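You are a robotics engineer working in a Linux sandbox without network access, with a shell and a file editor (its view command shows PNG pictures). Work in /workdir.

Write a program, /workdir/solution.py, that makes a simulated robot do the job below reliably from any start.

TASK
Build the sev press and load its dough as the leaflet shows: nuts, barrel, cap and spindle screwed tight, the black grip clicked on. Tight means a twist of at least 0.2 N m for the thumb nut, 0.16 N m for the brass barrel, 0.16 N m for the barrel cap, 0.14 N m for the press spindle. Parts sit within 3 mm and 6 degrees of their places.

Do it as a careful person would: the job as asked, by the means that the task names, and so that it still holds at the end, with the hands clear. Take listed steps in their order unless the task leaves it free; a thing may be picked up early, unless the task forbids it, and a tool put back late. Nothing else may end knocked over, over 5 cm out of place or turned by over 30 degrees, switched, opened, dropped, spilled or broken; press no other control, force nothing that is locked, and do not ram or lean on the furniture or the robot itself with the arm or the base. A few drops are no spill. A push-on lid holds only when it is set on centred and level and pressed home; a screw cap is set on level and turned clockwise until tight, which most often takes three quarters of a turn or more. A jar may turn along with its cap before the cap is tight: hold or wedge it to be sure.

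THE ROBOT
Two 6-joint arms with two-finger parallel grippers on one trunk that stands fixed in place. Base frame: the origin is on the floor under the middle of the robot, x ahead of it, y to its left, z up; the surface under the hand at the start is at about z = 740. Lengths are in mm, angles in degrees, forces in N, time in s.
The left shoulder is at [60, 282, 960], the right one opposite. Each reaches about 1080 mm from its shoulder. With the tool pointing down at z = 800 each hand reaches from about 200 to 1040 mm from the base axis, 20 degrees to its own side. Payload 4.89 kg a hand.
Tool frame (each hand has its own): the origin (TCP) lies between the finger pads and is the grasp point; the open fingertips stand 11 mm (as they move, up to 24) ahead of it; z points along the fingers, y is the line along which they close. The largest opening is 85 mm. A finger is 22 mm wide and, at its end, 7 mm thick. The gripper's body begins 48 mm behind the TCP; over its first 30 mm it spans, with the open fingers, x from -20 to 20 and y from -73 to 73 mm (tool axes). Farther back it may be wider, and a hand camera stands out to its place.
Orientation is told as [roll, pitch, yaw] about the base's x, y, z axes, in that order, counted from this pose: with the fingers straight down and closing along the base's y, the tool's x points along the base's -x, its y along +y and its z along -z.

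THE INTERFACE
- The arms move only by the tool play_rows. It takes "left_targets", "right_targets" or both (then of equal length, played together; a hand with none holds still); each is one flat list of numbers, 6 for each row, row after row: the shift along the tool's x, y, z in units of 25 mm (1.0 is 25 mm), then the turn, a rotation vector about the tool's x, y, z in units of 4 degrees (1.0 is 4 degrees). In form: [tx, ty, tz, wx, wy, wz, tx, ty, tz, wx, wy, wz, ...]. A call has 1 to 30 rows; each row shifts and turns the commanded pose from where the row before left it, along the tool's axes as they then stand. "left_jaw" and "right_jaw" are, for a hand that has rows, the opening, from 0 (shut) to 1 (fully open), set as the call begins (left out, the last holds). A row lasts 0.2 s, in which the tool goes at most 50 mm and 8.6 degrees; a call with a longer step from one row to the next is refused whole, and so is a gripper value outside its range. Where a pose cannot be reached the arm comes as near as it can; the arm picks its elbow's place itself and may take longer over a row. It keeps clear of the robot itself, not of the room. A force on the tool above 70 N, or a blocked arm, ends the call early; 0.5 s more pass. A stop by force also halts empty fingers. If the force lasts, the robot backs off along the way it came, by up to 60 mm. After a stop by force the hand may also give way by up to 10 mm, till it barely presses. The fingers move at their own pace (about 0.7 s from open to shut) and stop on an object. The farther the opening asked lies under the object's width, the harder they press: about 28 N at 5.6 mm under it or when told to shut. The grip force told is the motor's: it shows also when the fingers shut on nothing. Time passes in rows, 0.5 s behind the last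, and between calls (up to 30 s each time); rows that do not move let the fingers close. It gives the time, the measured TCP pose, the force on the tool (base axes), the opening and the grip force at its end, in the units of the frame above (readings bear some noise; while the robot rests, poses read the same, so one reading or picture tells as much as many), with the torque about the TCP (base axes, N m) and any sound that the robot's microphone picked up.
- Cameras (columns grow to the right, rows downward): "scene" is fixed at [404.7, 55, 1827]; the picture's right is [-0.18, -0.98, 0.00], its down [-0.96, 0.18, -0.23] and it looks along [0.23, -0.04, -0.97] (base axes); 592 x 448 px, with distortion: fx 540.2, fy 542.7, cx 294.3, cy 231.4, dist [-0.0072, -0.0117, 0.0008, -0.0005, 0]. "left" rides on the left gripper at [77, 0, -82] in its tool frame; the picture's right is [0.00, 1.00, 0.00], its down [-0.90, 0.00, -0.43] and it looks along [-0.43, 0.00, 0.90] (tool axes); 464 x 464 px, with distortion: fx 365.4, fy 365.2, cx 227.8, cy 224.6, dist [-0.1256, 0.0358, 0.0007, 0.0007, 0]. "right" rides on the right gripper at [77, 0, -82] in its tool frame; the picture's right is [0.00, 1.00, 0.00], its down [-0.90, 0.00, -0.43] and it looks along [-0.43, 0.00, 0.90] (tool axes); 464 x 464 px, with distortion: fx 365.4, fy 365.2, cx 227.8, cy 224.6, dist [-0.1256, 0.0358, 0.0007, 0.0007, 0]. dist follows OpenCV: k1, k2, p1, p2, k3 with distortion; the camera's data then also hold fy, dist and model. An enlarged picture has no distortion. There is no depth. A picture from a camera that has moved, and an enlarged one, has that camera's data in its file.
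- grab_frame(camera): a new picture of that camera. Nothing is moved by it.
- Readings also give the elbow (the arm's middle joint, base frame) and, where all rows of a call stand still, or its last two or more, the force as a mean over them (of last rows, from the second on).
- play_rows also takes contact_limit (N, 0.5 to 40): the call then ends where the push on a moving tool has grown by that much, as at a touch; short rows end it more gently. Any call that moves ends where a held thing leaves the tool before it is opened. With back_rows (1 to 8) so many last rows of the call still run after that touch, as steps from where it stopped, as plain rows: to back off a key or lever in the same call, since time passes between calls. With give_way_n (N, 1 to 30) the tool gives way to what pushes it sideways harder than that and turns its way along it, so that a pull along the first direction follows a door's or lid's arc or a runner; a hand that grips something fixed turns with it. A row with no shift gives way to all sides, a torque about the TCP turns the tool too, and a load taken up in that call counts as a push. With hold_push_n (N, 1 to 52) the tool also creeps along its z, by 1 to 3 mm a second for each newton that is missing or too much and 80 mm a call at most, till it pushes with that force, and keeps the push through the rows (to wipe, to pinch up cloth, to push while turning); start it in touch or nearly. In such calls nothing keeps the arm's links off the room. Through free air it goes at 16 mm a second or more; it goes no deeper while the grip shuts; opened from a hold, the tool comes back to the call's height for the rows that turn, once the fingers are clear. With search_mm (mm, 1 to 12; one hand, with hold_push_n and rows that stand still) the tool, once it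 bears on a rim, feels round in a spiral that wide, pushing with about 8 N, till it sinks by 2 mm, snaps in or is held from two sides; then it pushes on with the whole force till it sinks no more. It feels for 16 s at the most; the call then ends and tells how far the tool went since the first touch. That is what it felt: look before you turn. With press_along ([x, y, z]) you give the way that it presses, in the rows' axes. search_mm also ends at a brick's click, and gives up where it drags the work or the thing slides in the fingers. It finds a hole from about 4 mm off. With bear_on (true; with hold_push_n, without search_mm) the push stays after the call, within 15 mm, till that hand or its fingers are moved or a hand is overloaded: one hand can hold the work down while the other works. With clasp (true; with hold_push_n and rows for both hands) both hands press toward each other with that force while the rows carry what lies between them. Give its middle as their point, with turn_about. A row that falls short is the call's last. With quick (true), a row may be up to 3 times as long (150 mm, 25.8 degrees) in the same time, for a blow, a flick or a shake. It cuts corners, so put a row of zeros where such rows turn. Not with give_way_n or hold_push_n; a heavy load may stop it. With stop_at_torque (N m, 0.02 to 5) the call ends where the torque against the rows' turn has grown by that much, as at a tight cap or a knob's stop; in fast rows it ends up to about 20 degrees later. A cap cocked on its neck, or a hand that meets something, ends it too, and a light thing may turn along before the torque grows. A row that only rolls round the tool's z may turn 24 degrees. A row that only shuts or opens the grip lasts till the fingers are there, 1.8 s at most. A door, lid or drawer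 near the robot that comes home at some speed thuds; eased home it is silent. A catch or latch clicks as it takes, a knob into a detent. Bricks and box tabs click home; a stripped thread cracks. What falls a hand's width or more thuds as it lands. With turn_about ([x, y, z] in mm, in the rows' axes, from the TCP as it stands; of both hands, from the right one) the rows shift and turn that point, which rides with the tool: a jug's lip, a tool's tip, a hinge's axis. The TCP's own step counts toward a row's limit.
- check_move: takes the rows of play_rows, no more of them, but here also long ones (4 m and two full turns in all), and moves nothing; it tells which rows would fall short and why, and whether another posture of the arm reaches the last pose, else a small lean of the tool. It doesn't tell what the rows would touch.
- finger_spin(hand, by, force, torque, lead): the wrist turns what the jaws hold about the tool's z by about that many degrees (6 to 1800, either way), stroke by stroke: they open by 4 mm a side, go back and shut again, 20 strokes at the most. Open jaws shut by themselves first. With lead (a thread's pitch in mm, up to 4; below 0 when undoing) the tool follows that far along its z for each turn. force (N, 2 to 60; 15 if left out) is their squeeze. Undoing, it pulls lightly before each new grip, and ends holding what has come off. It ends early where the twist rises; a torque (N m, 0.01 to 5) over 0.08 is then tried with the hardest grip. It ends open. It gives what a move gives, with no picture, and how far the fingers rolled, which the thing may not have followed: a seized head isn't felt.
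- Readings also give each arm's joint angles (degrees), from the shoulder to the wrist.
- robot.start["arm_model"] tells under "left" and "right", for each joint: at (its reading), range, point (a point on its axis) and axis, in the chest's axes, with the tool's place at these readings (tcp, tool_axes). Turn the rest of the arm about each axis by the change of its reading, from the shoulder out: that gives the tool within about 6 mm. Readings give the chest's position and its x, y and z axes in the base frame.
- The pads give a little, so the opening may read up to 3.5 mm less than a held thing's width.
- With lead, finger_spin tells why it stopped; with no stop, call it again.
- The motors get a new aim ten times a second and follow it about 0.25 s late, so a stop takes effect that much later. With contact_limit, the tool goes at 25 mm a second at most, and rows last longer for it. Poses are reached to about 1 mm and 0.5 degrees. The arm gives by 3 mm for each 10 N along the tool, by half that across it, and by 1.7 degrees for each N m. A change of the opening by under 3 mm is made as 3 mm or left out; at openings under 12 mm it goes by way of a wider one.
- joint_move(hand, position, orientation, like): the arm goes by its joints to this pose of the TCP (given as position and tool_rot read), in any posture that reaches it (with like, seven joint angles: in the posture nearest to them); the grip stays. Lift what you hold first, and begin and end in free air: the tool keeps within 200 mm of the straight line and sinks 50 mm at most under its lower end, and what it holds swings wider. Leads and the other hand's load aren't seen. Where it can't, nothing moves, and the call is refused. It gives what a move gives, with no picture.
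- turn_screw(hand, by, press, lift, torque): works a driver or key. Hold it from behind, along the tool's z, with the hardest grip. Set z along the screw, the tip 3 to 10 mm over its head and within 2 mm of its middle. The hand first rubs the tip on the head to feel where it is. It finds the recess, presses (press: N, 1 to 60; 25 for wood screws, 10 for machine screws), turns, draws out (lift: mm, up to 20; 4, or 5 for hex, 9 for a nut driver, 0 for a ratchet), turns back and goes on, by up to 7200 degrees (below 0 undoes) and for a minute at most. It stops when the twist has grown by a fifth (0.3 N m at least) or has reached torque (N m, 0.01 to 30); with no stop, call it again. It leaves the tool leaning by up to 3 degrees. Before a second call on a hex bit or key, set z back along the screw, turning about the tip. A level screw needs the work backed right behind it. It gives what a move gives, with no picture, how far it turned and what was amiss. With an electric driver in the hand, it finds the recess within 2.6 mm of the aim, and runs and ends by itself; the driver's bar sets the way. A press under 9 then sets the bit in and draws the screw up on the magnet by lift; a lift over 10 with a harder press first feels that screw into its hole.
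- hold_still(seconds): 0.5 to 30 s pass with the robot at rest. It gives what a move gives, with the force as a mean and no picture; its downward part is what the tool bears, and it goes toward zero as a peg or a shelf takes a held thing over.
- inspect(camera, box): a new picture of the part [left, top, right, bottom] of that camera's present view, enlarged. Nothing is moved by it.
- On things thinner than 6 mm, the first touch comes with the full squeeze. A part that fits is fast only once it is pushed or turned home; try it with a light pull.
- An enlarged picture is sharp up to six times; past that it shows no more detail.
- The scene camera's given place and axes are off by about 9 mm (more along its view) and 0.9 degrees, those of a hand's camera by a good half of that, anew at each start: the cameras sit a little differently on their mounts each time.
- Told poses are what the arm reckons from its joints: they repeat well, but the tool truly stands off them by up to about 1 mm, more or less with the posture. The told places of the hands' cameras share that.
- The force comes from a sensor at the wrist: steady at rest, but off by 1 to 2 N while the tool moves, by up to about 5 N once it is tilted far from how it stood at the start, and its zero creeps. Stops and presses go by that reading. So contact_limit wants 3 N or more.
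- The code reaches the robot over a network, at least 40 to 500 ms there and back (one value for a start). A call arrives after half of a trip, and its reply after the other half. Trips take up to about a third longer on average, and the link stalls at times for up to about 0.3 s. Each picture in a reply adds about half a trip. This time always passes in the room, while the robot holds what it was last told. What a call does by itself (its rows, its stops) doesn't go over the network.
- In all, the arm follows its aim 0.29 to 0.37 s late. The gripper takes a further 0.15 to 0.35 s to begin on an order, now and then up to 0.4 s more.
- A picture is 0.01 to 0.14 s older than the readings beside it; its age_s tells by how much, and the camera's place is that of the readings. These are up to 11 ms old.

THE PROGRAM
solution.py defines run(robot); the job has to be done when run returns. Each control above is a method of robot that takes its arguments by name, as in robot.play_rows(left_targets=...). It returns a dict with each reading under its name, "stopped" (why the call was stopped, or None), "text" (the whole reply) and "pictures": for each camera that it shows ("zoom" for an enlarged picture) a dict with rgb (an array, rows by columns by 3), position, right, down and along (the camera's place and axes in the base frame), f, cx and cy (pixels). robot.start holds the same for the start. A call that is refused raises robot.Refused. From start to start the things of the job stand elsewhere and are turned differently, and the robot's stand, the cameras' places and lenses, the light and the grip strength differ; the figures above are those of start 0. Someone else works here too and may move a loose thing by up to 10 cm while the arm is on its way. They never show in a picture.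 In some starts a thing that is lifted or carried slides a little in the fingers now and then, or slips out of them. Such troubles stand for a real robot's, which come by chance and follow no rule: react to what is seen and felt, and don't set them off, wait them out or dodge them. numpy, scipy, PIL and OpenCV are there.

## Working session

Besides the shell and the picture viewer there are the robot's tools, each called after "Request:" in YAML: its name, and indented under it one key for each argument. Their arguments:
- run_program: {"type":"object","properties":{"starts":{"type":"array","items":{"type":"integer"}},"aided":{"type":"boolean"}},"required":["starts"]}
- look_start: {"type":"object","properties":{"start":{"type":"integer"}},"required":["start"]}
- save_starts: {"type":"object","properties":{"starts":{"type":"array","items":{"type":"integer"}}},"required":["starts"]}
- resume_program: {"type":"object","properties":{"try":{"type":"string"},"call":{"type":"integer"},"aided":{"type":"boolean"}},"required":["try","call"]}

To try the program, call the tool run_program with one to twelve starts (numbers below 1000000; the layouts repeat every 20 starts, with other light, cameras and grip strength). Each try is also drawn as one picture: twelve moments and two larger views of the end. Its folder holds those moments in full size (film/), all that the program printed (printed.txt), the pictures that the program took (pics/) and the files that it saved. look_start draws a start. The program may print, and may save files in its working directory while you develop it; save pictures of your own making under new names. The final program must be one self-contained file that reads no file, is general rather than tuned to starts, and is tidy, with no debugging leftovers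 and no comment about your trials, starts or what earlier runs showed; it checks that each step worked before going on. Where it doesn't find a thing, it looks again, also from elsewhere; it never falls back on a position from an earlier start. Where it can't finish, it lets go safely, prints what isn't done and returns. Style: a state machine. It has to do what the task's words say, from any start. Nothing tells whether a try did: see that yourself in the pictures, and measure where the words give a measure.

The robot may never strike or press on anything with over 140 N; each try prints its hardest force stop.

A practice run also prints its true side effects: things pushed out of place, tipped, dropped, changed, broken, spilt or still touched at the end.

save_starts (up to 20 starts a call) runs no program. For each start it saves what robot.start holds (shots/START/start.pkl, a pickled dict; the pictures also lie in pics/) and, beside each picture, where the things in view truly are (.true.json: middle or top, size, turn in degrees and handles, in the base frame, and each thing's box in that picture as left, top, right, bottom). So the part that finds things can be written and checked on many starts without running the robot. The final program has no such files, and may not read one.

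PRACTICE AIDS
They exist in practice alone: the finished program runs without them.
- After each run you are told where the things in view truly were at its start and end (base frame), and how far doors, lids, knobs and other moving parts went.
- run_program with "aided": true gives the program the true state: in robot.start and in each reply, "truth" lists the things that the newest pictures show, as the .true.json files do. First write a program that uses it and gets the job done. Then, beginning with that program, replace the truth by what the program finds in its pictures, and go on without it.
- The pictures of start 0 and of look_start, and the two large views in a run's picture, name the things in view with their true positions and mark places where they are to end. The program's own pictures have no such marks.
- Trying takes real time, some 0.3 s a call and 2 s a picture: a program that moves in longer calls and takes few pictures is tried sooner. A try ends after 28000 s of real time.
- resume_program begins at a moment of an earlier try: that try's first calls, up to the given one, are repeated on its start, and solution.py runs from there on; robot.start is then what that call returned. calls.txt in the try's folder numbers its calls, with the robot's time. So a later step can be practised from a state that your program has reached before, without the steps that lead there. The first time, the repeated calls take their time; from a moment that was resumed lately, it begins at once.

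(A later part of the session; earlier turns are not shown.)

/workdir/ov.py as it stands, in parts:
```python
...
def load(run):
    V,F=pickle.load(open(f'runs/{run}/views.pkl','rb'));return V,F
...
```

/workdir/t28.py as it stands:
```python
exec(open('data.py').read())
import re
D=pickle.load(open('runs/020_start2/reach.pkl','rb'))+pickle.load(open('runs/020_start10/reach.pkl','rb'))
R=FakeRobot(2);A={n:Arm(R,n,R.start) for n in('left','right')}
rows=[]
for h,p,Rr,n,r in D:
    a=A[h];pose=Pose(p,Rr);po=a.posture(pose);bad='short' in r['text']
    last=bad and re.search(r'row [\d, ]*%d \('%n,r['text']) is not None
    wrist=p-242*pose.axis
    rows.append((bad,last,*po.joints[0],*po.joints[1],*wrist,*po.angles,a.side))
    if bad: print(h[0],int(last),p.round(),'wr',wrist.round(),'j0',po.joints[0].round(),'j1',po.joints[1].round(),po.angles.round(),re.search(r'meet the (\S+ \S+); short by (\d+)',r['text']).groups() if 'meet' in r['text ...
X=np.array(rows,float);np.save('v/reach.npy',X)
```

```bash
cd /workdir && cat sum.py lg.sh ov.py mock.py both.sh ed.py; cat t26.py
```

```text
import sys,re
for r in sys.argv[1:]:
    L=open(f'runs/{r}/log.txt').read().split('\n');out=[];cur=None;seq=[]
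    for l in L:
        if l.startswith('#'):
            w=l.split();st=w[1];name=' '.join(w[2:-2])
            if not seq: first=w[-2][4:]
            if st=='next_step':
                s=' '.join(seq)
                if re.sub(r'^survey ','',s) not in('locate pick fit_part check','locate pick fit_part start_thread screw check','locate pick fit_part click check'): out.append(f'  {name} [{first}-{w[-2][4:]}]: {s}')
                seq=[]
            else: seq.append(st if st not in('recover',) else f'RECOVER@{w[-2][4:]}')
        elif 'SETBACK' in l: seq.append('('+l.strip()[8:60]+')')
        elif 'search=' in l: seq.append('~feel')
        elif re.search(r'thud|crack',l): seq.append('!'+re.search(r'thud|crack',l).group(0)+'@'+l.split()[0])
        elif 'REFUSED' in l or 'Error' in l: seq.append(l[:100])
    print(r);print('\n'.join(out+(['  END '+' '.join(seq)] if seq!=['finish'] else [])))
#!/bin/bash
# lg.sh DIR FROM TO : log lines between two call numbers
awk -v a=$2 -v b=$3 '/^   [0-9]+ t/{n=$1} /^#/{match($0,/call[0-9]+/);n=substr($0,RSTART+4,RLENGTH-4)} n+0>=a && n+0<=b && !/^    [a-z]/' /workdir/runs/$1/log.txt | sed 's/stopped in row//; s/; the commanded.*//; s/the force on the tool changed by as much.*/touch/; s/(right hand)//; s/(left hand)//; s/, /,/g' | cut -c1-${4:-210}
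exec(open('data.py').read())
def load(run):
    V,F=pickle.load(open(f'runs/{run}/views.pkl','rb'));return V,F
def view(run,n,V=None):
    V=V or load(run)[0];d=dict(V[n]);d['rgb']=np.array(Image.open(sorted(glob.glob(f'runs/{run}/pics/*_zoom.png'),key=lambda f:int(f.split('/')[-1].split('_')[0]))[sorted(V).index(n)-len(V)]).convert('RGB'))
    v=unpack(d,d['mount']);v.truth=d['truth'];v.n=n;v.w=d['w'];return v
def press_of(f):
    w=World();w.press.pose=Pose(*f[8]) 
    for n,a in f[7][1:]: w.add_to_press(SHAPES[n],a)
    return w
def item_of(f):
    return Item(press_of(f).press.shape if f[3]=='press' else SHAPES[f[3]],Pose(f[4],f[5]),f[6])
def tag(im,t): cv2.putText(im,t,(4,14),0,.45,(255,255,0),1,cv2.LINE_AA);return im
if __name__=='__main__' and __import__('sys').argv[0]=='ov.py':
    import sys
    ims=[]
    for a in sys.argv[2:]:
        run,ns=a.split(':');V,F=load(run)
        for n in map(int,ns.split(',')):
            v=view(run,n,V);fs=[f for f in F if n in f[2] and f[3]!='press' or f[2][0]==n]
            for f in fs[-2:] or [None]:
                im=overlay(v,[item_of(f)] if f else [],1,press_of(f).fitted if f and f[0]=='check' else ())
                ims.append(tag(im,f'{run[4:]} {n} '+(f'{f[0]}.{f[1]} {f[6]:.2f}' if f else '')))
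    grid(ims,int(sys.argv[1]),'v/a.png')
# kinematic mock with simple seats and faked vision
exec(open('data.py').read())
import sys,traceback
class Refused(Exception): pass
def layout_items(s):
    K=found(s);fur=[i for i in K if i.shape in(BOARD,HOLDER,RAILS,LEAFLET)]
    foot=np.mean([b.pose.p for b in fur if b.shape is BOARD],axis=0)+158*EX
    fur.append(Item(WALL,Pose(foot+185*EX)))
    fits=[Item(SHAPES[n],Pose(p,R),sc) for n,p,R,sc,_,_ in pickle.load(open(f'v/fits{s}.pkl','rb'))]
    loose=[]
    for t in truth(s):
        sh=NAMES.get(t['name'])
        if sh in(None,BASE): continue
        c=true_middle(t)
        f=[i for i in fits if i.shape is sh and np.linalg.norm(i.middle-c)<12]
        if f: loose.append(f[0])
        else: loose.append(Item(sh,Pose([c[0],c[1],t['foot_top_z'][0]],turn(EZ,t['yaw']+(0 if sh is CRADLE else 0)))))
    if '-i' in sys.argv:
        for i in loose:
            if i.shape in(DISH,CRADLE,DIE,CAP,GRIP,BARREL) and i.shape.name.split()[-1] not in os.environ.get('SKIP',''):
                low=i.lowest;m=i.middle;R=turn(EZ,bearing(i.pose.R[:,0]))@turn(EY,180)
                if i.shape is CRADLE: m=np.array([500,330,0.]) if s%2 else m;low=740 if s%2 else 757
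                i.pose=Pose([m[0],m[1],low+i.shape.height],R)
    return true_base(s),fur,loose
class Sim:
    Refused=Refused
    def __init__(s,n):
        s.start=pickle.load(open(f'/workdir/shots/{n}/start.pkl','rb'));s.r=dict(s.start);s.r.update(stopped=None,text='');s.t=0;s.calls=0
        s.base,s.fur,s.loose=layout_items(n);s.items=[Item(BASE,s.base)]+s.loose
        s.H={}
        for h in('left','right'):
            s.H[h]=dict(pose=Pose(s.r[h+'_position'],Rotation.from_euler('xyz',s.r[h+'_tool_rot'],degrees=True).as_matrix()@TOOL_DOWN),w=85.,g=0,held=None,T=0)
        s.turned={};s.warn=set()
    def rep(s,**k):
        s.calls+=1;s.r['t']=round(s.t,1);s.r.pop('heard',None);s.r['stopped']=None
        for h,H in s.H.items():
            s.r[h+'_position']=H['pose'].p.round(1).tolist();s.r[h+'_tool_rot']=Rotation.from_matrix(H['pose'].R@TOOL_DOWN).as_euler('xyz',degrees=True).round(1).tolist()
            s.r[h+'_gripper_width']=round(H['w'],1);s.r[h+'_gripper_force']=H['g'];s.r[h+'_ft_torque']=[0,0,H['T']]
        s.r.update(k);return dict(s.r)
    def seat(s,it):
        if it.shape in REVERSIBLE and it.pose.tilt>170:
            F=Pose(it.shape.height*EZ,turn(EX,180));it.pose=it.pose@F
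            for H in s.H.values():
                if H['held'] and H['held'][0] is it: H['held']=(it,H['held'][1]@F)
        loc=s.base.local(it.pose.p)
        for st in STEPS:
            if st.shape is it.shape and np.linalg.norm(loc[:2]-st.at[:2])<2.5 and it.pose.tilt<6: return st
    def floor(s,it):
        st=s.seat(it)
        if st: return 740+st.rest-(s.turned.get(it,0)/360*st.thread.pitch if st.thread else 0)-it.pose.p[2]
        return 740-it.lowest
    def jaw(s,H,w):
        if H['held'] and w>H['w']:
            it=H['held'][0];H['held']=None;H['T']=0;st=s.seat(it);d=s.floor(it)
            if d<-3 and not(st and -d<st.drop+2): print('      !! dropped',it.shape.name,round(d,1))
            it.pose=it.pose.moved(d*EZ)
            if not it.shape.can_lie and 20<it.pose.tilt<90:
                print('      topple',it.shape.name,'from',round(it.pose.tilt),'lift',round(-d,1))
                it.pose=Pose([*(it.middle-unit(it.pose.axis*[1,1,0])*.7*it.shape.radius)[:2],740],swing(it.pose.axis,EZ)@it.pose.R)
            if not it.shape.can_lie and 90<it.pose.tilt<160:
                it.pose=Pose([*(it.middle+unit(it.pose.axis*[1,1,0])*.7*it.shape.radius)[:2],740+it.shape.height],swing(it.pose.axis,-EZ)@it.pose.R)
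            if st:
                it.pose=Pose([*s.base.apply(st.at)[:2],it.pose.p[2]],swing(it.pose.axis,EZ)@it.pose.R)
        if H['held']: return
        if w<H['w']:
            best=None
            for it in s.items[1:]:
                if it.gap(H['pose'].p)>60: continue
                cl=np.vstack([x.surface(1.) for x in it.shape.solids])
                L=H['pose'].local(it.pose.apply(cl));tip=fingertip_lead(H['w']-10)
                m=(abs(L[:,0])<11)&(L[:,2]<tip-.3)&(L[:,2]>tip-38)&(abs(L[:,1])<H['w']/2+1)
                if m.any():
                    wd=np.ptp(L[m,1]);m=m&(L[:,2]<fingertip_lead(wd)-.2)
                    if m.any() and (best is None or np.ptp(L[m,1])>best[0]): best=(np.ptp(L[m,1]),it,(L[m,1].max()+L[m,1].min())/2)
            if best and best[0]>w:
                wd,it,off=best
                if abs(off)>1.5: print('      !! off centre',it.shape.name,round(off,1))
                H['w']=wd-1;H['g']=2 if it.shape is DOUGH else 28;H['held']=(it,H['pose'].inverse()@it.pose);return
        H['w']=w;H['g']=28 if w==0 else 0
    def collide(s,h,H,pose):
        B=hand_balls(round(H['w']));P=pose.apply(B[:,:3]);r=B[:,3]
        for it in s.items+s.fur:
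            if H['held'] and it is H['held'][0]: continue
            if (it.gap(P)-r).min()<0:
                d=(it.distance(P)-r).min()
                if d<-.4: return f'{h} hand in {it.shape.name} {d:.0f}'
            if H['held'] and not s.seat(H['held'][0]):
                c=(pose@H['held'][1]).apply(H['held'][0].shape.cloud)
                if it.gap(c).min()<0 and it.distance(c).min()<-2.5: return f'{H["held"][0].shape.name} in {it.shape.name}'
        if (P[:,2]-r).min()<739.7: return f'{h} hand in table'
        o=s.H['left' if h=='right' else 'right']['pose']
        if np.linalg.norm(o.p-pose.p)<230: return 'hands close'
    def play_rows(s,**k):
        stopped=None;extra={};n=0
        for h,H in s.H.items():
            if h+'_targets' not in k: continue
            rows=np.array(k[h+'_targets']).reshape(-1,6)*([25]*3+[4]*3);assert 1<=len(rows)<=30
            for w in rows:
                if np.linalg.norm(w[:3])>50 or np.linalg.norm(w[3:])>max(8.6,24*(not np.any(w[:5]))): raise Refused(str(w))
            if h+'_jaw' in k: assert 0<=k[h+'_jaw']<=1;s.jaw(H,85*k[h+'_jaw'])
            if 'hold_push_n' in k and H['held']:
                it=H['held'][0];d=s.floor(it)
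                if d>-20: H['pose']=H['pose'].moved(d*EZ);it.pose=H['pose']@H['held'][1]
            if k.get('hold_push_n',0)>25 and H['w']==0:
                g=[i for i in s.items if i.shape is GRIP][0];g.pose=Pose([*g.pose.p[:2],924],g.pose.R);extra['heard']='a click'
            about=Pose(k.get('turn_about',(0,0,0)))
            for w in rows:
                sub=max(1,int(np.linalg.norm(w[:3])/(0.5 if 'contact_limit' in k else 12)));n+=max(1,np.linalg.norm(w[:3])/5) if 'contact_limit' in k else 1
                for j in range(sub):
                    Rs=Rotation.from_rotvec(w[3:]/sub,degrees=True).as_matrix()
                    back=Rotation.from_rotvec(-w[3:]/sub*j,degrees=True).as_matrix()
                    new=H['pose']@about@Pose(back@w[:3]/sub,Rs)@about.inverse()
                    if ARMS[h].posture(new).margin<-3 and (h,'reach') not in s.warn: s.warn.add((h,'reach'));print('      !! out of reach',h,new.p.round(),ARMS[h].posture(new).angles.round())
                    if H['held']:
                        s.seat(H['held'][0]);it,rel=H['held'];old=it.pose;it.pose=new@rel;st=s.seat(it)
                        if st and st.thread and it.pose.p[2]<740+st.rest+5:
                            a=-rotvec(it.pose.R@old.R.T)[2];tot=(st.rest-st.home)/st.thread.pitch*360
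                            if s.floor(it)>-1.5 or s.turned.get(it,0)>10:
                                s.turned[it]=min(max(s.turned.get(it,0)+a,0),tot)
                                if s.turned[it]>10 and new.p[2]-H['pose'].p[2]>.2: it.pose=old;stopped='touch';break
                                new=new.moved(s.floor(it)*EZ);it.pose=new@rel
                                H['T']=.02+max(0,s.turned[it]-tot+30)*.01
                                if H['T']>k.get('stop_at_torque',9): H['pose']=new;stopped='torque';break
                        elif s.floor(it)>0 and new.p[2]<H['pose'].p[2]-.01:
                            if 'contact_limit' not in k: print('      !! pressed',it.shape.name)
                            it.pose=old;stopped='touch';break
                    c=s.collide(h,H,new)
                    if c and 'contact_limit' in k:
                        print('      (touch)',c) if 'black hand' not in c else 0;stopped='touch'
                        if H['held']: it.pose=old
                        break
                    if c and c not in s.warn: s.warn.add(c);print('      !!',c,new.p.round(),STATE[0])
                    H['pose']=new
                if stopped: break
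        s.t+=.9+.2*n/sum(h+'_targets' in k for h in s.H);return s.rep(stopped=stopped,**extra)
    def finger_spin(s,hand,by,force,lead):
        H=s.H[hand];it,rel=H['held'];s.turned[it]=0;H['pose']=H['pose'].moved(8*EZ);it.pose=H['pose']@rel;print('      undo');return s.rep()
    def inspect(s,camera,box):
        assert 0<=box[0]<box[2]<=464 and 0<=box[1]<box[3]<=464,box
        s.t+=.5;return dict(s.rep(),pictures={'zoom':None})
class View:
    def __init__(s,p,arm): s.hand=arm.name;s.told=Pose()
def fit(shape,views,pose,*a,**k):
    if shape.name=='press': return Item(shape,SIM.base,.8,100)
    mid=pose.apply(shape.middle)
    it=min((i for i in SIM.items if i.shape is shape),key=lambda i:np.linalg.norm(i.middle-mid))
    if np.linalg.norm(it.middle-mid)>25: return Item(shape,pose,.1,0)
    ax=it.pose.axis
    if shape in REVERSIBLE and ax@pose.axis<0: ax=-ax
    R=swing(pose.axis,ax)@pose.R
    if shape.period:
        a=rotvec(R.T@it.pose.R)[2];R=R@turn(EZ,wrap(a,shape.period))
    return Item(shape,Pose(it.middle-R@shape.middle,R),.8,100)
def best_fit(shape,views,guesses,*a,**k): return fit(shape,views,k.get('prior') or guesses[0])
def recognise(item,views,g,occ): return fit(item.shape,views,item.pose)
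def calibrate(views,guess): return np.zeros(6),Item(BASE,SIM.base,.8)
class TopView:
    def __init__(s,*a): pass
    def find_press(s,shape,last=None): return Item(shape,SIM.base)
    def find_furniture(s): return list(SIM.fur)
    def explain(s,i): pass
    def find_cloths(s): return None
    def find_part(s,*a): return []
    def find_parts(s,shapes,unlike): return [Item(i.shape,i.pose,.7) for i in SIM.loose if not SIM.seat(i)]
STATE=['']
V='-v' in sys.argv
def wrapstate(name):
    f=getattr(Job,name)
    def g(self,*a):
        STATE[0]=name;t=time.process_time()
        try: return f(self,*a)
        finally:
            dt=time.process_time()-t;LOG.append(f'{name}'+(f'/{self.arm.name[0]}' if name=='pick' else '')+(f'({dt:.0f}s)' if dt>4 else ''))
    g.__name__=name;setattr(Job,name,g)
for n in 'survey locate pick set_down fit_part start_thread screw click try_grip check recover finish give_up'.split(): wrapstate(n)
_next=Job.next_step
def nxt(self):
    L=[l for l in LOG if l not in('locate','fit_part','check','start_thread','screw','click')]
    if V or len(L)>1 or len(LOG)>7: print(f'   {self.step.shape.name} t{SIM.t:.0f}:',' '.join(LOG))
    LOG.clear()
    import io
    with contextlib.redirect_stdout(io.StringIO()): return _next(self)
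Job.next_step=nxt
_pg=plan_grasp
def plan_grasp(world,arm,item,*a):
    g=_pg(world,arm,item,*a)
    if g and (V or item.pose.tilt>3 or g.hold.tilt<179):
        tool=g.pose@g.hold.inverse();LOG.append(f'[tilt{item.pose.tilt:.0f} tool{180-tool.tilt:.0f} lean{180-g.hold.tilt:.0f} w{g.band.width} h{g.band.height} open{g.opening:.0f}]')
    return g
if '-f' in sys.argv: exec(open('exp/fault.py').read());P_DROP=0;P_UNDO=.3
for n in [int(a) for a in sys.argv[1:] if a[0]!='-']:
    print('== layout',n);SIM=Sim(n);LOG=[];job=Job(SIM);ARMS={a.name:a for a in job.arms};SIM.log=print;'-f' in sys.argv and faults(SIM,job);t0=time.time()
    try: job.run()
    except Exception: traceback.print_exc(limit=-4)
    print('  ',' '.join(LOG),f'| sim {SIM.t:.0f}s calls {SIM.calls} real {time.time()-t0:.0f}s')
#!/bin/bash
export OMP_NUM_THREADS=1 OPENBLAS_NUM_THREADS=1; (python $1 0 1 2 3 6 10 > v/o1.txt 2>&1 & python $1 12 13 14 15 16 18 > v/o2.txt 2>&1; wait); cat v/o1.txt v/o2.txt
def sub(p,*pairs):
    p='/workdir/src/'+[f for f in __import__('os').listdir('/workdir/src') if f.startswith(p+'_')][0];s=open(p).read()
    for a,b in pairs:
        assert s.count(a)==1,(p,a,s.count(a))
        s=s.replace(a,b)
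    open(p,'w').write(s)
exec(open('ov.py').read().split("if __name__")[0])
def brief(it): return f"{it.shape.name} sc{it.score:.2f} su{it.support:.0f} p{it.pose.p.round(1).tolist()} tilt{it.pose.tilt:.1f} yaw{bearing(it.pose.R[:,0]):.1f}"
run='018_start25';V,F=load(run)
for f in [f for f in F if f[1]=='calibrate']:
    vs=[view(run,n,V) for n in f[2]];t=time.time()
    m,b=calibrate(vs,Pose([*f[4][:2],740],turn(EZ,bearing(f[5][:,0]))));print(m.round(3),brief(b),time.time()-t)
run='018_start30';V,F=load(run)
ims=[]
for f in [f for f in F if f[1]=='recognise' and f[3]==GRIP.name]:
    vs=[view(run,n,V) for n in f[2]];t=time.time()
    it=recognise(item_of(f),vs,740,[]);print(f[2],brief(item_of(f)),'->',brief(it),time.time()-t)
    ims.append(overlay(vs[0],[it]))
grid(ims[-3:],3,'v/a.png')
for a,b in((545,570),(589,614)):
    vs=[view(run,n,V) for n in sorted(V) if a<n<=b];t=time.time()
    top=TopView(vs);w=press_of(F[-1]);w.furniture=top.find_furniture()
    for i in w.fitted+w.furniture: top.explain(i)
    top.find_cloths()
    print(len(vs),[brief(i) for i in top.find_parts([GRIP],[])],time.time()-t)
vs=[view(run,n,V) for n in sorted(V) if 639<n<=664];t=time.time()
top=TopView(vs);w=press_of(F[-1])
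for i in w.fitted: top.explain(i)
print([brief(i) for i in top.find_part(GRIP,w.press.pose.apply(perches(STEPS[-1])),28,[])],time.time()-t)
```

```bash
cd /workdir && python t28.py | cut -c1-220; python - <<'E'
import pickle
D=pickle.load(open('/workdir/runs/020_start2/reach.pkl','rb'))
for d in D:
    if 'short' in d[4]['text']:
        print(d[4]);break
print(D[0][4])
E
```

```text
l 1 [675. 318. 823.] wr [583. 113. 914.] j0 [492. 142. 887.] j1 [451.  15. 887.] [-18. -16.  67.  73.] ("robot's body", '19')
l 1 [582. 415. 824.] wr [540. 209. 945.] j0 [442. 225. 937.] j1 [421.  93. 937.] [-9. -4. 60. 85.] ("robot's body", '19')
l 1 [646. -88. 931.] wr [ 480. -214. 1054.] j0 [ 412. -143. 1035.] j1 [ 316. -235. 1035.] [-46. -11.  59.  77.] ("robot's body", '9')
l 1 [362.  23. 805.] wr [193. 157. 915.] j0 [156. 184. 825.] j1 [ 77.  77. 825.] [-36. -63.  -2.  -1.] ("robot's body", '26')
l 1 [511. 303. 812.] wr [415.  95. 890.] j0 [326. 140. 898.] j1 [267.  20. 898.] [-26.   5.  71.  95.] ("robot's body", '31')
l 1 [366. 331. 781.] wr [156. 249. 869.] j0 [113. 263. 780.] j1 [ 73. 136. 780.] [ -18.  -63.   36. -164.] ("robot's body", '77')
l 1 [711. 113. 940.] wr [ 595.  -63. 1058.] j0 [ 510.  -11. 1051.] j1 [ 440. -125. 1051.] [-31.  -4.  61. -94.] ("robot's body", '0')
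l 1 [853. 285. 829.] wr [804.  85. 957.] j0 [707. 111. 960.] j1 [673. -18. 960.] [-15.   2.  58.  92.] ("robot's body", '14')
l 1 [358. 460. 969.] wr [ 202.  578. 1111.] j0 [ 198.  499. 1172.] j1 [ 331.  492. 1172.] [ 87.  38. -42.  41.] ("robot's body", '0')
l 1 [720. -40. 795.] wr [ 564. -197.  891.] j0 [ 489. -132.  876.] j1 [ 401. -233.  876.] [-41.  -9.  66. -99.] ("robot's body", '0')
l 1 [ 370. -146.  879.] wr [ 179. -179. 1024.] j0 [141. -92. 993.] j1 [  18. -146.  993.] [-66. -18.  51.  67.] ('other arm', '4')
l 1 [ 409. -136.  815.] wr [ 194. -175.  918.] j0 [156. -96. 871.] j1 [  35. -153.  871.] [-65. -29.  61.  58.] ("robot's body", '20')
l 1 [ 418. -159.  774.] wr [ 210. -169.  898.] j0 [173. -96. 841.] j1 [  54. -156.  841.] [-63. -35.  52.  49.] ("robot's body", '13')
l 1 [473. 170. 965.] wr [ 321.   26. 1086.] j0 [ 246.   89. 1068.] j1 [ 160.  -13. 1068.] [ -40.  -11.   59. -102.] ("robot's body", '0')
l 1 [853. 165. 815.] wr [744. -26. 916.] j0 [655.  13. 893.] j1 [ 601. -109.  893.] [-24. -13.  65.  75.] ("robot's body", '17')
l 1 [400. -42. 789.] wr [226.  46. 933.] j0 [184.  92. 855.] j1 [ 87.   1. 855.] [ -47.  -52.   16. -168.] ("robot's body", '2')
l 1 [892. 258. 779.] wr [874.  33. 868.] j0 [790.  59. 916.] j1 [752. -69. 916.] [-17.  29.  65. 121.] ("robot's body", '41')
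l 1 [ 588. -127.  767.] wr [ 389. -221.  868.] j0 [ 334. -150.  825.] j1 [ 228. -232.  825.] [ -52.  -25.   63. -118.] ("robot's body", '0')
l 1 [725. -12. 932.] wr [ 527. -119. 1023.] j0 [471. -74. 953.] j1 [ 389. -179.  953.] [ -38.  -45.   58. -139.] ("robot's body", '0')
r 1 [894. -90. 773.] wr [762.  75. 891.] j0 [679.  34. 855.] j1 [620. 153. 855.] [ 26. -21. -58. 114.] ("robot's body", '0')
r 1 [ 673. -293.  788.] wr [601. -81. 881.] j0 [ 508. -115.  887.] j1 [462.  10. 887.] [ 20.   3. -68.  86.] ("robot's body", '0')
r 1 [ 501. -472.  783.] wr [ 517. -249.  877.] j0 [ 423. -257.  910.] j1 [ 412. -124.  910.] [   5.   19.  -66. -111.] ("robot's body", '21')
r 1 [ 696. -406.  986.] wr [ 681. -205. 1119.] j0 [ 583. -218. 1128.] j1 [ 565.  -85. 1128.] [  7.   5. -56. -96.] ("robot's body", '0')
r 1 [ 628. -225.  784.] wr [479. -59. 878.] j0 [403. -97. 825.] j1 [343.  22. 825.] [ 27. -32. -63. 125.] ("robot's body", '0')
r 1 [462.  60. 788.] wr [279. 175. 897.] j0 [226.  91. 896.] j1 [113. 162. 896.] [ 58.  -0. -63. -90.] ("robot's body", '22')
r 1 [677.  93. 770.] wr [481. 195. 869.] j0 [423. 136. 813.] j1 [328. 230. 813.] [ 45. -34. -61. 128.] ("robot's body", '0')
r 1 [ 662. -159.  823.] wr [587.  36. 947.] j0 [503. -12. 972.] j1 [437. 104. 972.] [  30.   14.  -58. -107.] ("robot's body", '7')
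r 1 [ 828. -288.  978.] wr [ 741.  -75. 1055.] j0 [ 649. -103. 1026.] j1 [ 610.   25. 1026.] [ 17. -16. -71. -73.] ("robot's body", '33')
r 1 [431. -72. 779.] wr [233.   7. 893.] j0 [178. -61. 845.] j1 [ 74.  23. 845.] [ 51. -29. -57. -57.] ("robot's body", '7')
r 1 [ 721. -389.  781.] wr [ 697. -166.  871.] j0 [ 601. -184.  890.] j1 [576. -52. 890.] [  11.   11.  -68. -102.] ("robot's body", '28')
r 1 [ 758. -331.  811.] wr [ 714. -121.  923.] j0 [ 618. -145.  931.] j1 [586. -15. 931.] [ 14.   4. -62. -95.] ("robot's body", '31')
r 1 [712. 203. 776.] wr [513. 311. 862.] j0 [456. 245. 814.] j1 [355. 332. 814.] [ 49. -29. -66. 121.] ("robot's body", '0')
l 1 [705. 295. 779.] wr [655.  99. 911.] j0 [560. 128. 918.] j1 [521.   0. 918.] [-17.   4.  57.  95.] ("robot's body", '7')
l 1 [459. 301. 765.] wr [338. 121. 872.] j0 [251. 167. 852.] j1 [188.  49. 852.] [ -28.  -12.   63. -103.] ("robot's body", '0')
l 1 [743. 135. 948.] wr [ 573.  -12. 1039.] j0 [507.  24. 974.] j1 [443. -93. 974.] [-29. -41.  60.  45.] ("robot's body", '10')
l 1 [800. -14. 850.] wr [ 648. -173.  950.] j0 [ 570. -117.  921.] j1 [ 491. -225.  921.] [ -36.  -17.   65. -108.] ("robot's body", '0')
l 1 [357. 198. 828.] wr [168.  79. 920.] j0 [107. 153. 891.] j1 [  4.  68. 891.] [ -51.  -17.   66. -109.] ("robot's body", '0')
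l 1 [730. -74. 772.] wr [ 563. -209.  884.] j0 [ 492. -145.  856.] j1 [ 403. -245.  856.] [-42. -17.  61.  71.] ("robot's body", '34')
l 1 [737. 245. 783.] wr [582.  77. 863.] j0 [518. 102. 790.] j1 [470. -23. 790.] [ -21.  -47.   61. -141.] ("robot's body", '0')
l 1 [ 426. -176.  793.] wr [ 236. -265.  913.] j0 [ 193. -175.  913.] j1 [  73. -232.  913.] [-65.   0.  60. -90.] ('other arm', '31')
l 1 [ 490. -225.  788.] wr [ 287. -324.  876.] j0 [ 242. -235.  872.] j1 [ 123. -295.  872.] [-63.  -2.  69.  88.] ("robot's body", '70')
l 1 [640. -26. 897.] wr [ 466. -172.  980.] j0 [ 397. -104.  956.] j1 [ 303. -198.  956.] [ -45.  -14.   69. -105.] ("robot's body", '0')
l 1 [496. 362. 769.] wr [281. 407. 871.] j0 [235. 376. 787.] j1 [309. 265. 787.] [ 34. -57. -40. -23.] ("robot's body", '55')
l 1 [504. 250. 766.] wr [290. 302. 867.] j0 [247. 299. 776.] j1 [256. 166. 776.] [  4. -64. -16.  -8.] left hand would fall short: row 5 (row 5: joint 4 at its end (1 is at the shoulder); short by 11.0 mm and 3.0 degrees
l 1 [718. 463. 807.] wr [670. 251. 912.] j0 [576. 257. 880.] j1 [568. 123. 880.] [  -3.  -19.   63. -111.] ("robot's body", '0')
l 1 [765. -14. 853.] wr [ 583. -137.  955.] j0 [517. -88. 897.] j1 [ 438. -195.  897.] [-37. -35.  59.  50.] ("robot's body", '15')
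r 1 [353. -69. 784.] wr [ 180. -181.  912.] j0 [ 136. -210.  827.] j1 [ 63. -98. 827.] [ 33. -58.  -0.  -0.] ("robot's body", '26')
r 1 [ 655. -234.  771.] wr [541. -43. 868.] j0 [453. -85. 847.] j1 [396.  35. 847.] [ 25. -12. -66. 103.] ("robot's body", '0')
r 1 [ 721. -210.  810.] wr [584. -26. 887.] j0 [506. -63. 836.] j1 [449.  58. 836.] [ 25. -31. -68. 123.] ("robot's body", '0')
r 1 [ 849. -105.  787.] wr [686.  44. 884.] j0 [616.   9. 822.] j1 [556. 129. 822.] [ 27. -39. -59. 133.] ("robot's body", '0')
r 1 [381. 210. 813.] wr [205. 297. 954.] j0 [168. 205. 965.] j1 [ 44. 255. 965.] [ 68.   6. -54.  82.] ('other arm', '53')
r 1 [604. -47. 999.] wr [ 423.   87. 1088.] j0 [ 356.   27. 1043.] j1 [ 267.  126. 1043.] [ 42. -27. -66. -61.] ("robot's body", '16')
r 0 [ 758. -394.  854.] wr [ 804. -174.  943.] j0 [ 730. -185. 1009.] j1 [ 710.  -53. 1009.] [   8.   41.  -61. -135.] ("robot's body", '7')
r 1 [ 747. -114.  814.] wr [587.  32. 923.] j0 [513. -10. 871.] j1 [447. 106. 871.] [ 30. -31. -58. 126.] ("robot's body", '0')
{'stopped': None, 'text': "left hand would fall short: row 5, 6 (row 5: the arm would meet the robot's body; short by 19.0 mm and 6.0 degrees; no clear posture reaches the last pose from here; it does with the tool turned by [-2.0, -5.0, -14.0] degrees about the base axes)", 'left hand would fall short': "row 5, 6 (row 5: the arm would meet the robot's body; short by 19.0 mm and 6.0 degrees; no clear posture reaches the last pose from here; it does with the tool turned by [-2.0, -5.0, -14.0] degrees about the base axes)", 'truth': [{'name': 'press base', 'centre': [638.0, 153.0, 774.0], 'size': [160.0, 160.0, 68.0], 'yaw': -87.0, 'tilt': 0, 'foot_top_z': [740.0, 808.0]}, {'name': 'catch dish', 'centre': [692.0, 313.0, 761.0], 'size': [74.0, 74.0, 24.0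], 'yaw': 34.0, 'tilt': 0, 'foot_top_z': [749.0, 773.0]}, {'name': 'leg sleeve', 'centre': [587.0, 284.0, 770.0], 'size': [18.0, 18.0, 42.0], 'yaw': -89.0, 'tilt': 0, 'foot_top_z': [749.0, 791.0]}, {'name': 'leg sleeve', 'centre': [558.0, 456.0, 770.0], 'size': [18.0, 18.0, 42.0], 'yaw': 138.0, 'tilt': 0, 'foot_top_z': [749.0, 791.0]}, {'name': 'leg sleeve', 'centre': [614.0, 436.0, 770.0], 'size': [18.0, 18.0, 42.0], 'yaw': 21.0, 'tilt': 0, 'foot_top_z': [749.0, 791.0]}, {'name': 'three-armed cradle', 'centre': [722.0, 470.0, 760.0], 'size': [129.0, 115.0, 14.0], 'yaw': -114.0, 'tilt': 9, 'foot_top_z': [740.0, 780.0]}, {'name': 'steel die', 'centre': [490.0, -24.0, 753.0], 'size': [49.0, 49.0, 12.0], 'yaw': -50.0, 'tilt': 20, 'foot_top_z': [736.0, 771.0]}, {'name': 'dough roll', 'centre': [609.0, -247.0, 768.0], 'size': [39.0, 39.0, 38.0], 'yaw': 87.0, 'tilt': 0, 'foot_top_z': [749.0, 787.0]}, {'name': 'white piston', 'centre': [606.0, -44.0, 760.0], 'size': [41.0, 41.0, 22.0], 'yaw': 139.0, 'tilt': 0, 'foot_top_z': [749.0, 771.0]}, {'name': 'thumb nut', 'centre': [527.0, 282.0, 756.0], 'size': [26.0, 26.0, 15.0], 'yaw': -89.0, 'tilt': 0, 'foot_top_z': [749.0, 764.0]}, {'name': 'thumb nut', 'centre': [526.0, 342.0, 756.0], 'size': [26.0, 26.0, 15.0], 'yaw': -89.0, 'tilt': 0, 'foot_top_z': [749.0, 764.0]}, {'name': 'thumb nut', 'centre': [514.0, 434.0, 756.0], 'size': [26.0, 26.0, 15.0], 'yaw': -53.0, 'tilt': 0, 'foot_top_z': [749.0, 764.0]}, {'name': 'brass barrel', 'centre': [685.0, -227.0, 782.0], 'size': [64.0, 64.0, 66.0], 'yaw': -153.0, 'tilt': 0, 'foot_top_z': [749.0, 814.0]}, {'name': 'barrel cap', 'centre': [540.0, -135.0, 759.0], 'size': [58.0, 58.0, 20.0], 'yaw': -90.0, 'tilt': 0, 'foot_top_z': [749.0, 769.0]}, {'name': 'press spindle', 'centre': [720.0, -45.0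, 783.0], 'size': [26.0, 26.0, 68.0], 'yaw': -90.0, 'tilt': 0, 'foot_top_z': [749.0, 817.0]}, {'name': 'black hand grip', 'centre': [380.0, -166.0, 753.0], 'size': [56.0, 56.0, 26.0], 'yaw': 109.0, 'tilt': 0, 'foot_top_z': [740.0, 766.0]}]}
{'stopped': None, 'text': 'every row is in reach', 'every row is in reach': '', 'truth': [{'name': 'press base', 'centre': [638.0, 153.0, 774.0], 'size': [160.0, 160.0, 68.0], 'yaw': -87.0, 'tilt': 0, 'foot_top_z': [740.0, 808.0]}, {'name': 'catch dish', 'centre': [692.0, 313.0, 761.0], 'size': [74.0, 74.0, 24.0], 'yaw': 34.0, 'tilt': 0, 'foot_top_z': [749.0, 773.0]}, {'name': 'leg sleeve', 'centre': [587.0, 284.0, 770.0], 'size': [18.0, 18.0, 42.0], 'yaw': -89.0, 'tilt': 0, 'foot_top_z': [749.0, 791.0]}, {'name': 'leg sleeve', 'centre': [558.0, 456.0, 770.0], 'size': [18.0, 18.0, 42.0], 'yaw': 138.0, 'tilt': 0, 'foot_top_z': [749.0, 791.0]}, {'name': 'leg sleeve', 'centre': [614.0, 436.0, 770.0], 'size': [18.0, 18.0, 42.0], 'yaw': 21.0, 'tilt': 0, 'foot_top_z': [749.0, 791.0]}, {'name': 'three-armed cradle', 'centre': [722.0, 470.0, 760.0], 'size': [129.0, 115.0, 14.0], 'yaw': -114.0, 'tilt': 9, 'foot_top_z': [740.0, 780.0]}, {'name': 'steel die', 'centre': [490.0, -24.0, 753.0], 'size': [49.0, 49.0, 12.0], 'yaw': -50.0, 'tilt': 20, 'foot_top_z': [736.0, 771.0]}, {'name': 'dough roll', 'centre': [609.0, -247.0, 768.0], 'size': [39.0, 39.0, 38.0], 'yaw': 87.0, 'tilt': 0, 'foot_top_z': [749.0, 787.0]}, {'name': 'white piston', 'centre': [606.0, -44.0, 760.0], 'size': [41.0, 41.0, 22.0], 'yaw': 139.0, 'tilt': 0, 'foot_top_z': [749.0, 771.0]}, {'name': 'thumb nut', 'centre': [527.0, 282.0, 756.0], 'size': [26.0, 26.0, 15.0], 'yaw': -89.0, 'tilt': 0, 'foot_top_z': [749.0, 764.0]}, {'name': 'thumb nut', 'centre': [526.0, 342.0, 756.0], 'size':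 [26.0, 26.0, 15.0], 'yaw': -89.0, 'tilt': 0, 'foot_top_z': [749.0, 764.0]}, {'name': 'thumb nut', 'centre': [514.0, 434.0, 756.0], 'size': [26.0, 26.0, 15.0], 'yaw': -53.0, 'tilt': 0, 'foot_top_z': [749.0, 764.0]}, {'name': 'brass barrel', 'centre': [685.0, -227.0, 782.0], 'size': [64.0, 64.0, 66.0], 'yaw': -153.0, 'tilt': 0, 'foot_top_z': [749.0, 814.0]}, {'name': 'barrel cap', 'centre': [540.0, -135.0, 759.0], 'size': [58.0, 58.0, 20.0], 'yaw': -90.0, 'tilt': 0, 'foot_top_z': [749.0, 769.0]}, {'name': 'press spindle', 'centre': [720.0, -45.0, 783.0], 'size': [26.0, 26.0, 68.0], 'yaw': -90.0, 'tilt': 0, 'foot_top_z': [749.0, 817.0]}, {'name': 'black hand grip', 'centre': [380.0, -166.0, 753.0], 'size': [56.0, 56.0, 26.0], 'yaw': 109.0, 'tilt': 0, 'foot_top_z': [740.0, 766.0]}]}
```

```bash
cd /workdir && python - <<'E'
import numpy as np
X=np.load('v/reach.npy');bad=X[:,0]>0
j0,j1,wr=X[:,2:5],X[:,5:8],X[:,8:11];sw,nod,lean,spin,side=X[:,11:16].T
L=side*lean;S=side*sw
print(len(X),bad.sum())
for a in range(44,73,4): m=(L>=a)&(L<a+4);print('lean',a,m.sum(),bad[m].sum())
r=L>53
print('rest',(bad&~r).sum())
for k in np.where(bad&~r)[0]: print(j0[k].round(),j1[k].round(),S[k].round(),nod[k].round(),L[k].round(),(side*spin)[k].round(),np.hypot(*j1[k,:2]).round())
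for a in range(-75,-40,5): m=(nod>=a)&(nod<a+5)&~r;print('nod',a,m.sum(),bad[m].sum(), np.sort(np.hypot(j0[m,0]-60,j0[m,1]-282*side[m]).round())[:12], np.hypot(j0[m&bad,0]-60,j0[m&bad,1]-282*side[m&bad]).round())
for a in range(0,260,20): m=(j1[:,0]>=a)&(j1[:,0]<a+20)&~r;print('j1x',a,m.sum(),bad[m].sum())
reach=np.hypot(np.hypot(j0[:,0]-60,j0[:,1]-282*side),j0[:,2]-960)
for a in range(180,400,20): m=(reach>=a)&(reach<a+20)&~r;print('stretch',a,m.sum(),bad[m].sum())
E
```

```text
1800 54
lean 44 26 0
lean 48 36 2
lean 52 17 1
lean 56 20 13
lean 60 18 14
lean 64 16 12
lean 68 7 5
lean 72 0 0
rest 9
[156. 184. 825.] [ 77.  77. 825.] -36.0 -63.0 -2.0 -1.0 109.0
[113. 263. 780.] [ 73. 136. 780.] -18.0 -63.0 36.0 -164.0 154.0
[ 198.  499. 1172.] [ 331.  492. 1172.] 87.0 38.0 -42.0 41.0 593.0
[141. -92. 993.] [  18. -146.  993.] -66.0 -18.0 51.0 67.0 147.0
[173. -96. 841.] [  54. -156.  841.] -63.0 -35.0 52.0 49.0 165.0
[184.  92. 855.] [ 87.   1. 855.] -47.0 -52.0 16.0 -168.0 87.0
[235. 376. 787.] [309. 265. 787.] 34.0 -57.0 -40.0 -23.0 407.0
[247. 299. 776.] [256. 166. 776.] 4.0 -64.0 -16.0 -8.0 305.0
[ 136. -210.  827.] [ 63. -98. 827.] -33.0 -58.0 0.0 0.0 117.0
nod -75 1 0 [371.] []
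nod -70 11 0 [204. 211. 245. 272. 355. 421. 455. 479. 494. 519. 609.] []
nod -65 30 3 [ 56. 137. 187. 210. 219. 244. 264. 273. 277. 277. 306. 334.] [137.  56. 187.]
nod -60 22 2 [105. 199. 228. 238. 250. 301. 302. 345. 357. 423. 471. 518.] [199. 105.]
nod -55 31 1 [208. 227. 227. 263. 319. 327. 336. 384. 384. 389. 408. 409.] [227.]
nod -50 30 0 [127. 169. 176. 241. 264. 282. 333. 357. 367. 368. 379. 402.] []
nod -45 24 0 [186. 192. 208. 260. 268. 299. 306. 322. 334. 347. 382. 430.] []
j1x 0 2 1
j1x 20 1 0
j1x 40 3 1
j1x 60 7 3
j1x 80 4 1
j1x 100 9 0
j1x 120 11 0
j1x 140 11 0
j1x 160 11 0
j1x 180 33 0
j1x 200 29 0
j1x 220 39 0
j1x 240 38 1
stretch 180 8 2
stretch 200 15 0
stretch 220 17 0
stretch 240 17 1
stretch 260 24 2
stretch 280 36 0
stretch 300 42 0
stretch 320 55 1
stretch 340 61 0
stretch 360 51 0
stretch 380 64 1
```

```bash
cd /workdir && python sum.py 019_start31 019_start50 019_start37 019_start39 019_start46 019_start42 019_start45 019_start48 | cut -c1-900
```

```text
019_start31
  leg sleeve [67-131]: locate pick fit_part (injected drop) RECOVER@79 survey locate pick fit_part check
  thumb nut [285-521]: locate pick fit_part (injected drop) RECOVER@297 survey locate pick (it did not come up with the hand) RECOVER@341 survey locate pick (it did not come up with the hand) RECOVER@386 survey locate pick (it did not come up with the hand) RECOVER@430 survey locate pick set_down locate pick fit_part start_thread screw check
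  END locate pick set_down survey locate pick fit_part (injected drop) RECOVER@573 survey locate pick set_down (something lies on the spot for it) RECOVER@617 set_down (something lies on the spot for it) RECOVER@621 set_down (something lies on the spot for it) RECOVER@625 set_down (something lies on the spot for it) RECOVER@629 set_down (something lies on the spot for it) RECOVER@634 set_down (something lies on the spot for it) RECOVER@639 set_down (something lies on the spot for it) RECOVER@644 set_down (something lies on the spot for it) RECOVER@649 set_down (something lies on the spot for it) RECOVER@654 set_down (something lies on the spot for it) RECOVER@659 set_down (something lies on the spot for it) RECOVER@664 give_up set_down (something lies on the spot for it)
019_start50
  leg sleeve [111-173]: locate pick fit_part !thud@122 (injected drop) RECOVER@123 survey locate pick fit_part check
  cradle [173-276]: locate pick set_down survey locate pick set_down survey locate pick fit_part check
  thumb nut [276-366]: locate pick fit_part !thud@288 (injected drop) RECOVER@289 survey locate pick fit_part start_thread screw check
  thumb nut [366-671]: locate pick fit_part start_thread screw check locate pick (it did not come up with the hand) RECOVER@431 survey locate pick set_down locate pick set_down locate pick set_down locate pick set_down locate pick set_down locate pick (it did not come up with the hand) RECOVER@545 survey locate pick set_down (a move was stopped (stopped in row 11 (right hand): ) RECOVER@590 survey locate pick fit_part start_thread screw check
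  thumb nut [671-760]: locate pick set_down locate pick set_down locate pick set_down locate pick fit_part start_thread screw check
  END locate pick fit_part (injected drop) RECOVER@773 survey locate pick set_down    REFUSED play_rows row 1 steps farther than a row can; nothing moved RECOVER@815 set_down    REFUSED play_rows row 1 steps farther than a row can; nothing moved RECOVER@818 set_down    REFUSED play_rows row 1 steps farther than a row can; nothing moved RECOVER@821 set_down    REFUSED play_rows row 1 steps farther than a row can; nothing moved RECOVER@824 set_down    REFUSED play_rows row 1 steps farther than a row can; nothing moved RECOVER@827 set_down    REFUSED play_rows row 1 steps farther than a row can; nothing moved RECOVER@830 set_down (something lies on the spot for it) RECOVER@835 set_down (something lies on the spot for it) RECOVER@840 set_down (something lies on the spot for it) RECOVER@845 set_down (something lies on the spot for it) RECOVER@850 set_down (something lies on the spot for it) R
019_start37
  catch dish [0-107]: survey locate pick set_down survey locate pick fit_part check
  leg sleeve [107-172]: locate pick fit_part (a move was stopped (stopped in row 10 (left hand): t) RECOVER@120 survey locate pick fit_part check
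  leg sleeve [195-222]: locate pick fit_part ~feel check
  thumb nut [242-335]: locate pick fit_part (a move was stopped (stopped in row 5 (left hand): th) RECOVER@255 survey locate pick fit_part start_thread screw check
  thumb nut [335-528]: locate pick fit_part start_thread screw check locate pick (it did not come up with the hand) RECOVER@396 survey locate pick set_down locate pick locate (it is not where it was seen) RECOVER@453 survey locate pick fit_part start_thread screw check
  thumb nut [528-609]: locate pick set_down locate pick set_down locate pick fit_part start_thread screw check
  steel die [609-672]: locate pick set_down survey locate pick fit_part check
  barrel cap [749-1028]: locate pick set_down survey locate pick set_down (injected drop) RECOVER@801 survey locate pick fit_part ~feel fit_part ~feel fit_part ~feel set_down locate pick set_down survey locate pick set_down survey locate pick set_down survey locate pick fit_part start_thread screw check
  press spindle [1028-1073]: locate pick fit_part start_thread check screw check
  black hand grip [1073-1186]: locate pick set_down    REFUSED play_rows row 1 steps farther than a row can; nothing moved RECOVER@1084 set_down survey locate pick set_down (injected drop) RECOVER@1129 survey locate pick fit_part click check
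019_start39
  catch dish [0-108]: survey locate pick fit_part (injected drop) RECOVER@57 survey locate pick fit_part check
  leg sleeve [129-193]: locate pick fit_part (injected drop) RECOVER@141 survey locate pick fit_part check
  END locate (it is not where it was seen) RECOVER@198 survey locate (it is not where it was seen) RECOVER@230 survey locate (it is not where it was seen) RECOVER@261 survey locate (it is not in sight) RECOVER@288 survey locate pick (there is no way to take it) RECOVER@320 survey locate pick (the fingers did not close on it) RECOVER@359 survey locate pick (there is no way to take it) RECOVER@391 survey locate pick (the fingers did not close on it) RECOVER@427 survey locate (it is not where it was seen) RECOVER@459 survey locate pick (there is no way to take it) RECOVER@491 survey locate pick (there is no way to take it) RECOVER@522 survey locate (it is not where it was seen) RECOVER@554 survey give_up
019_start46
  catch dish [0-108]: survey locate pick fit_part (injected drop) RECOVER@57 survey locate pick fit_part check
  leg sleeve [153-218]: locate pick fit_part (injected drop) RECOVER@166 survey locate pick fit_part check
  thumb nut [333-424]: locate pick fit_part (injected drop) RECOVER@345 survey locate pick fit_part start_thread screw check
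  END locate pick fit_part !thud@436 (injected drop) RECOVER@437 survey locate pick (there is no way to take it) RECOVER@472 survey locate pick (there is no way to take it) RECOVER@503 survey locate pick (there is no way to take it) RECOVER@534 survey locate pick (the fingers did not close on it) RECOVER@572 survey locate (it is not where it was seen) RECOVER@604 survey locate pick (there is no way to take it) RECOVER@636 survey locate pick (there is no way to take it) RECOVER@667 survey locate pick (there is no way to take it) RECOVER@698 survey locate pick locate pick (there is no way to take it) RECOVER@735 survey locate pick (there is no way to take it) RECOVER@766 survey give_up
019_start42
  END survey locate pick set_down (something lies on the spot for it) RECOVER@57 set_down (something lies on the spot for it) RECOVER@61 set_down (something lies on the spot for it) RECOVER@65 set_down (something lies on the spot for it) RECOVER@69 set_down (something lies on the spot for it) RECOVER@73 set_down (something lies on the spot for it) RECOVER@77 set_down (something lies on the spot for it) RECOVER@81 set_down (something lies on the spot for it) RECOVER@85 set_down (something lies on the spot for it) RECOVER@89 set_down (something lies on the spot for it) RECOVER@93 set_down (something lies on the spot for it) RECOVER@97 set_down (something lies on the spot for it) RECOVER@101 give_up set_down (something lies on the spot for it)
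019_start45
  catch dish [0-106]: survey locate pick locate (it is not where it was seen) RECOVER@55 survey locate pick fit_part check
  END locate pick set_down (something lies on the spot for it) RECOVER@185 set_down (something lies on the spot for it) RECOVER@189 set_down (something lies on the spot for it) RECOVER@193 set_down (something lies on the spot for it) RECOVER@197 set_down (something lies on the spot for it) RECOVER@201 set_down (something lies on the spot for it) RECOVER@205 set_down (something lies on the spot for it) RECOVER@209 set_down (something lies on the spot for it) RECOVER@213 set_down (something lies on the spot for it) RECOVER@217 set_down (something lies on the spot for it) RECOVER@221 set_down (something lies on the spot for it) RECOVER@225 set_down (something lies on the spot for it) RECOVER@229 give_up set_down (something lies on the spot for it)
019_start48
  catch dish [0-111]: survey locate pick fit_part (a move was stopped (stopped in row 13 (left hand): t) RECOVER@58 survey locate pick fit_part check
  thumb nut [247-352]: locate pick fit_part (injected drop) RECOVER@259 survey locate pick set_down locate pick fit_part start_thread screw check
  white piston [474-539]: locate pick fit_part !thud@485 (injected drop) RECOVER@486 survey locate pick fit_part check
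  barrel cap [539-618]: locate pick fit_part (injected drop) RECOVER@554 survey locate pick fit_part start_thread screw check
  press spindle [618-705]: locate pick fit_part !thud@629 (injected drop) RECOVER@630 survey locate pick fit_part start_thread screw check
  black hand grip [705-817]: locate pick fit_part (injected drop) RECOVER@717 survey locate pick set_down survey locate pick fit_part click check
```

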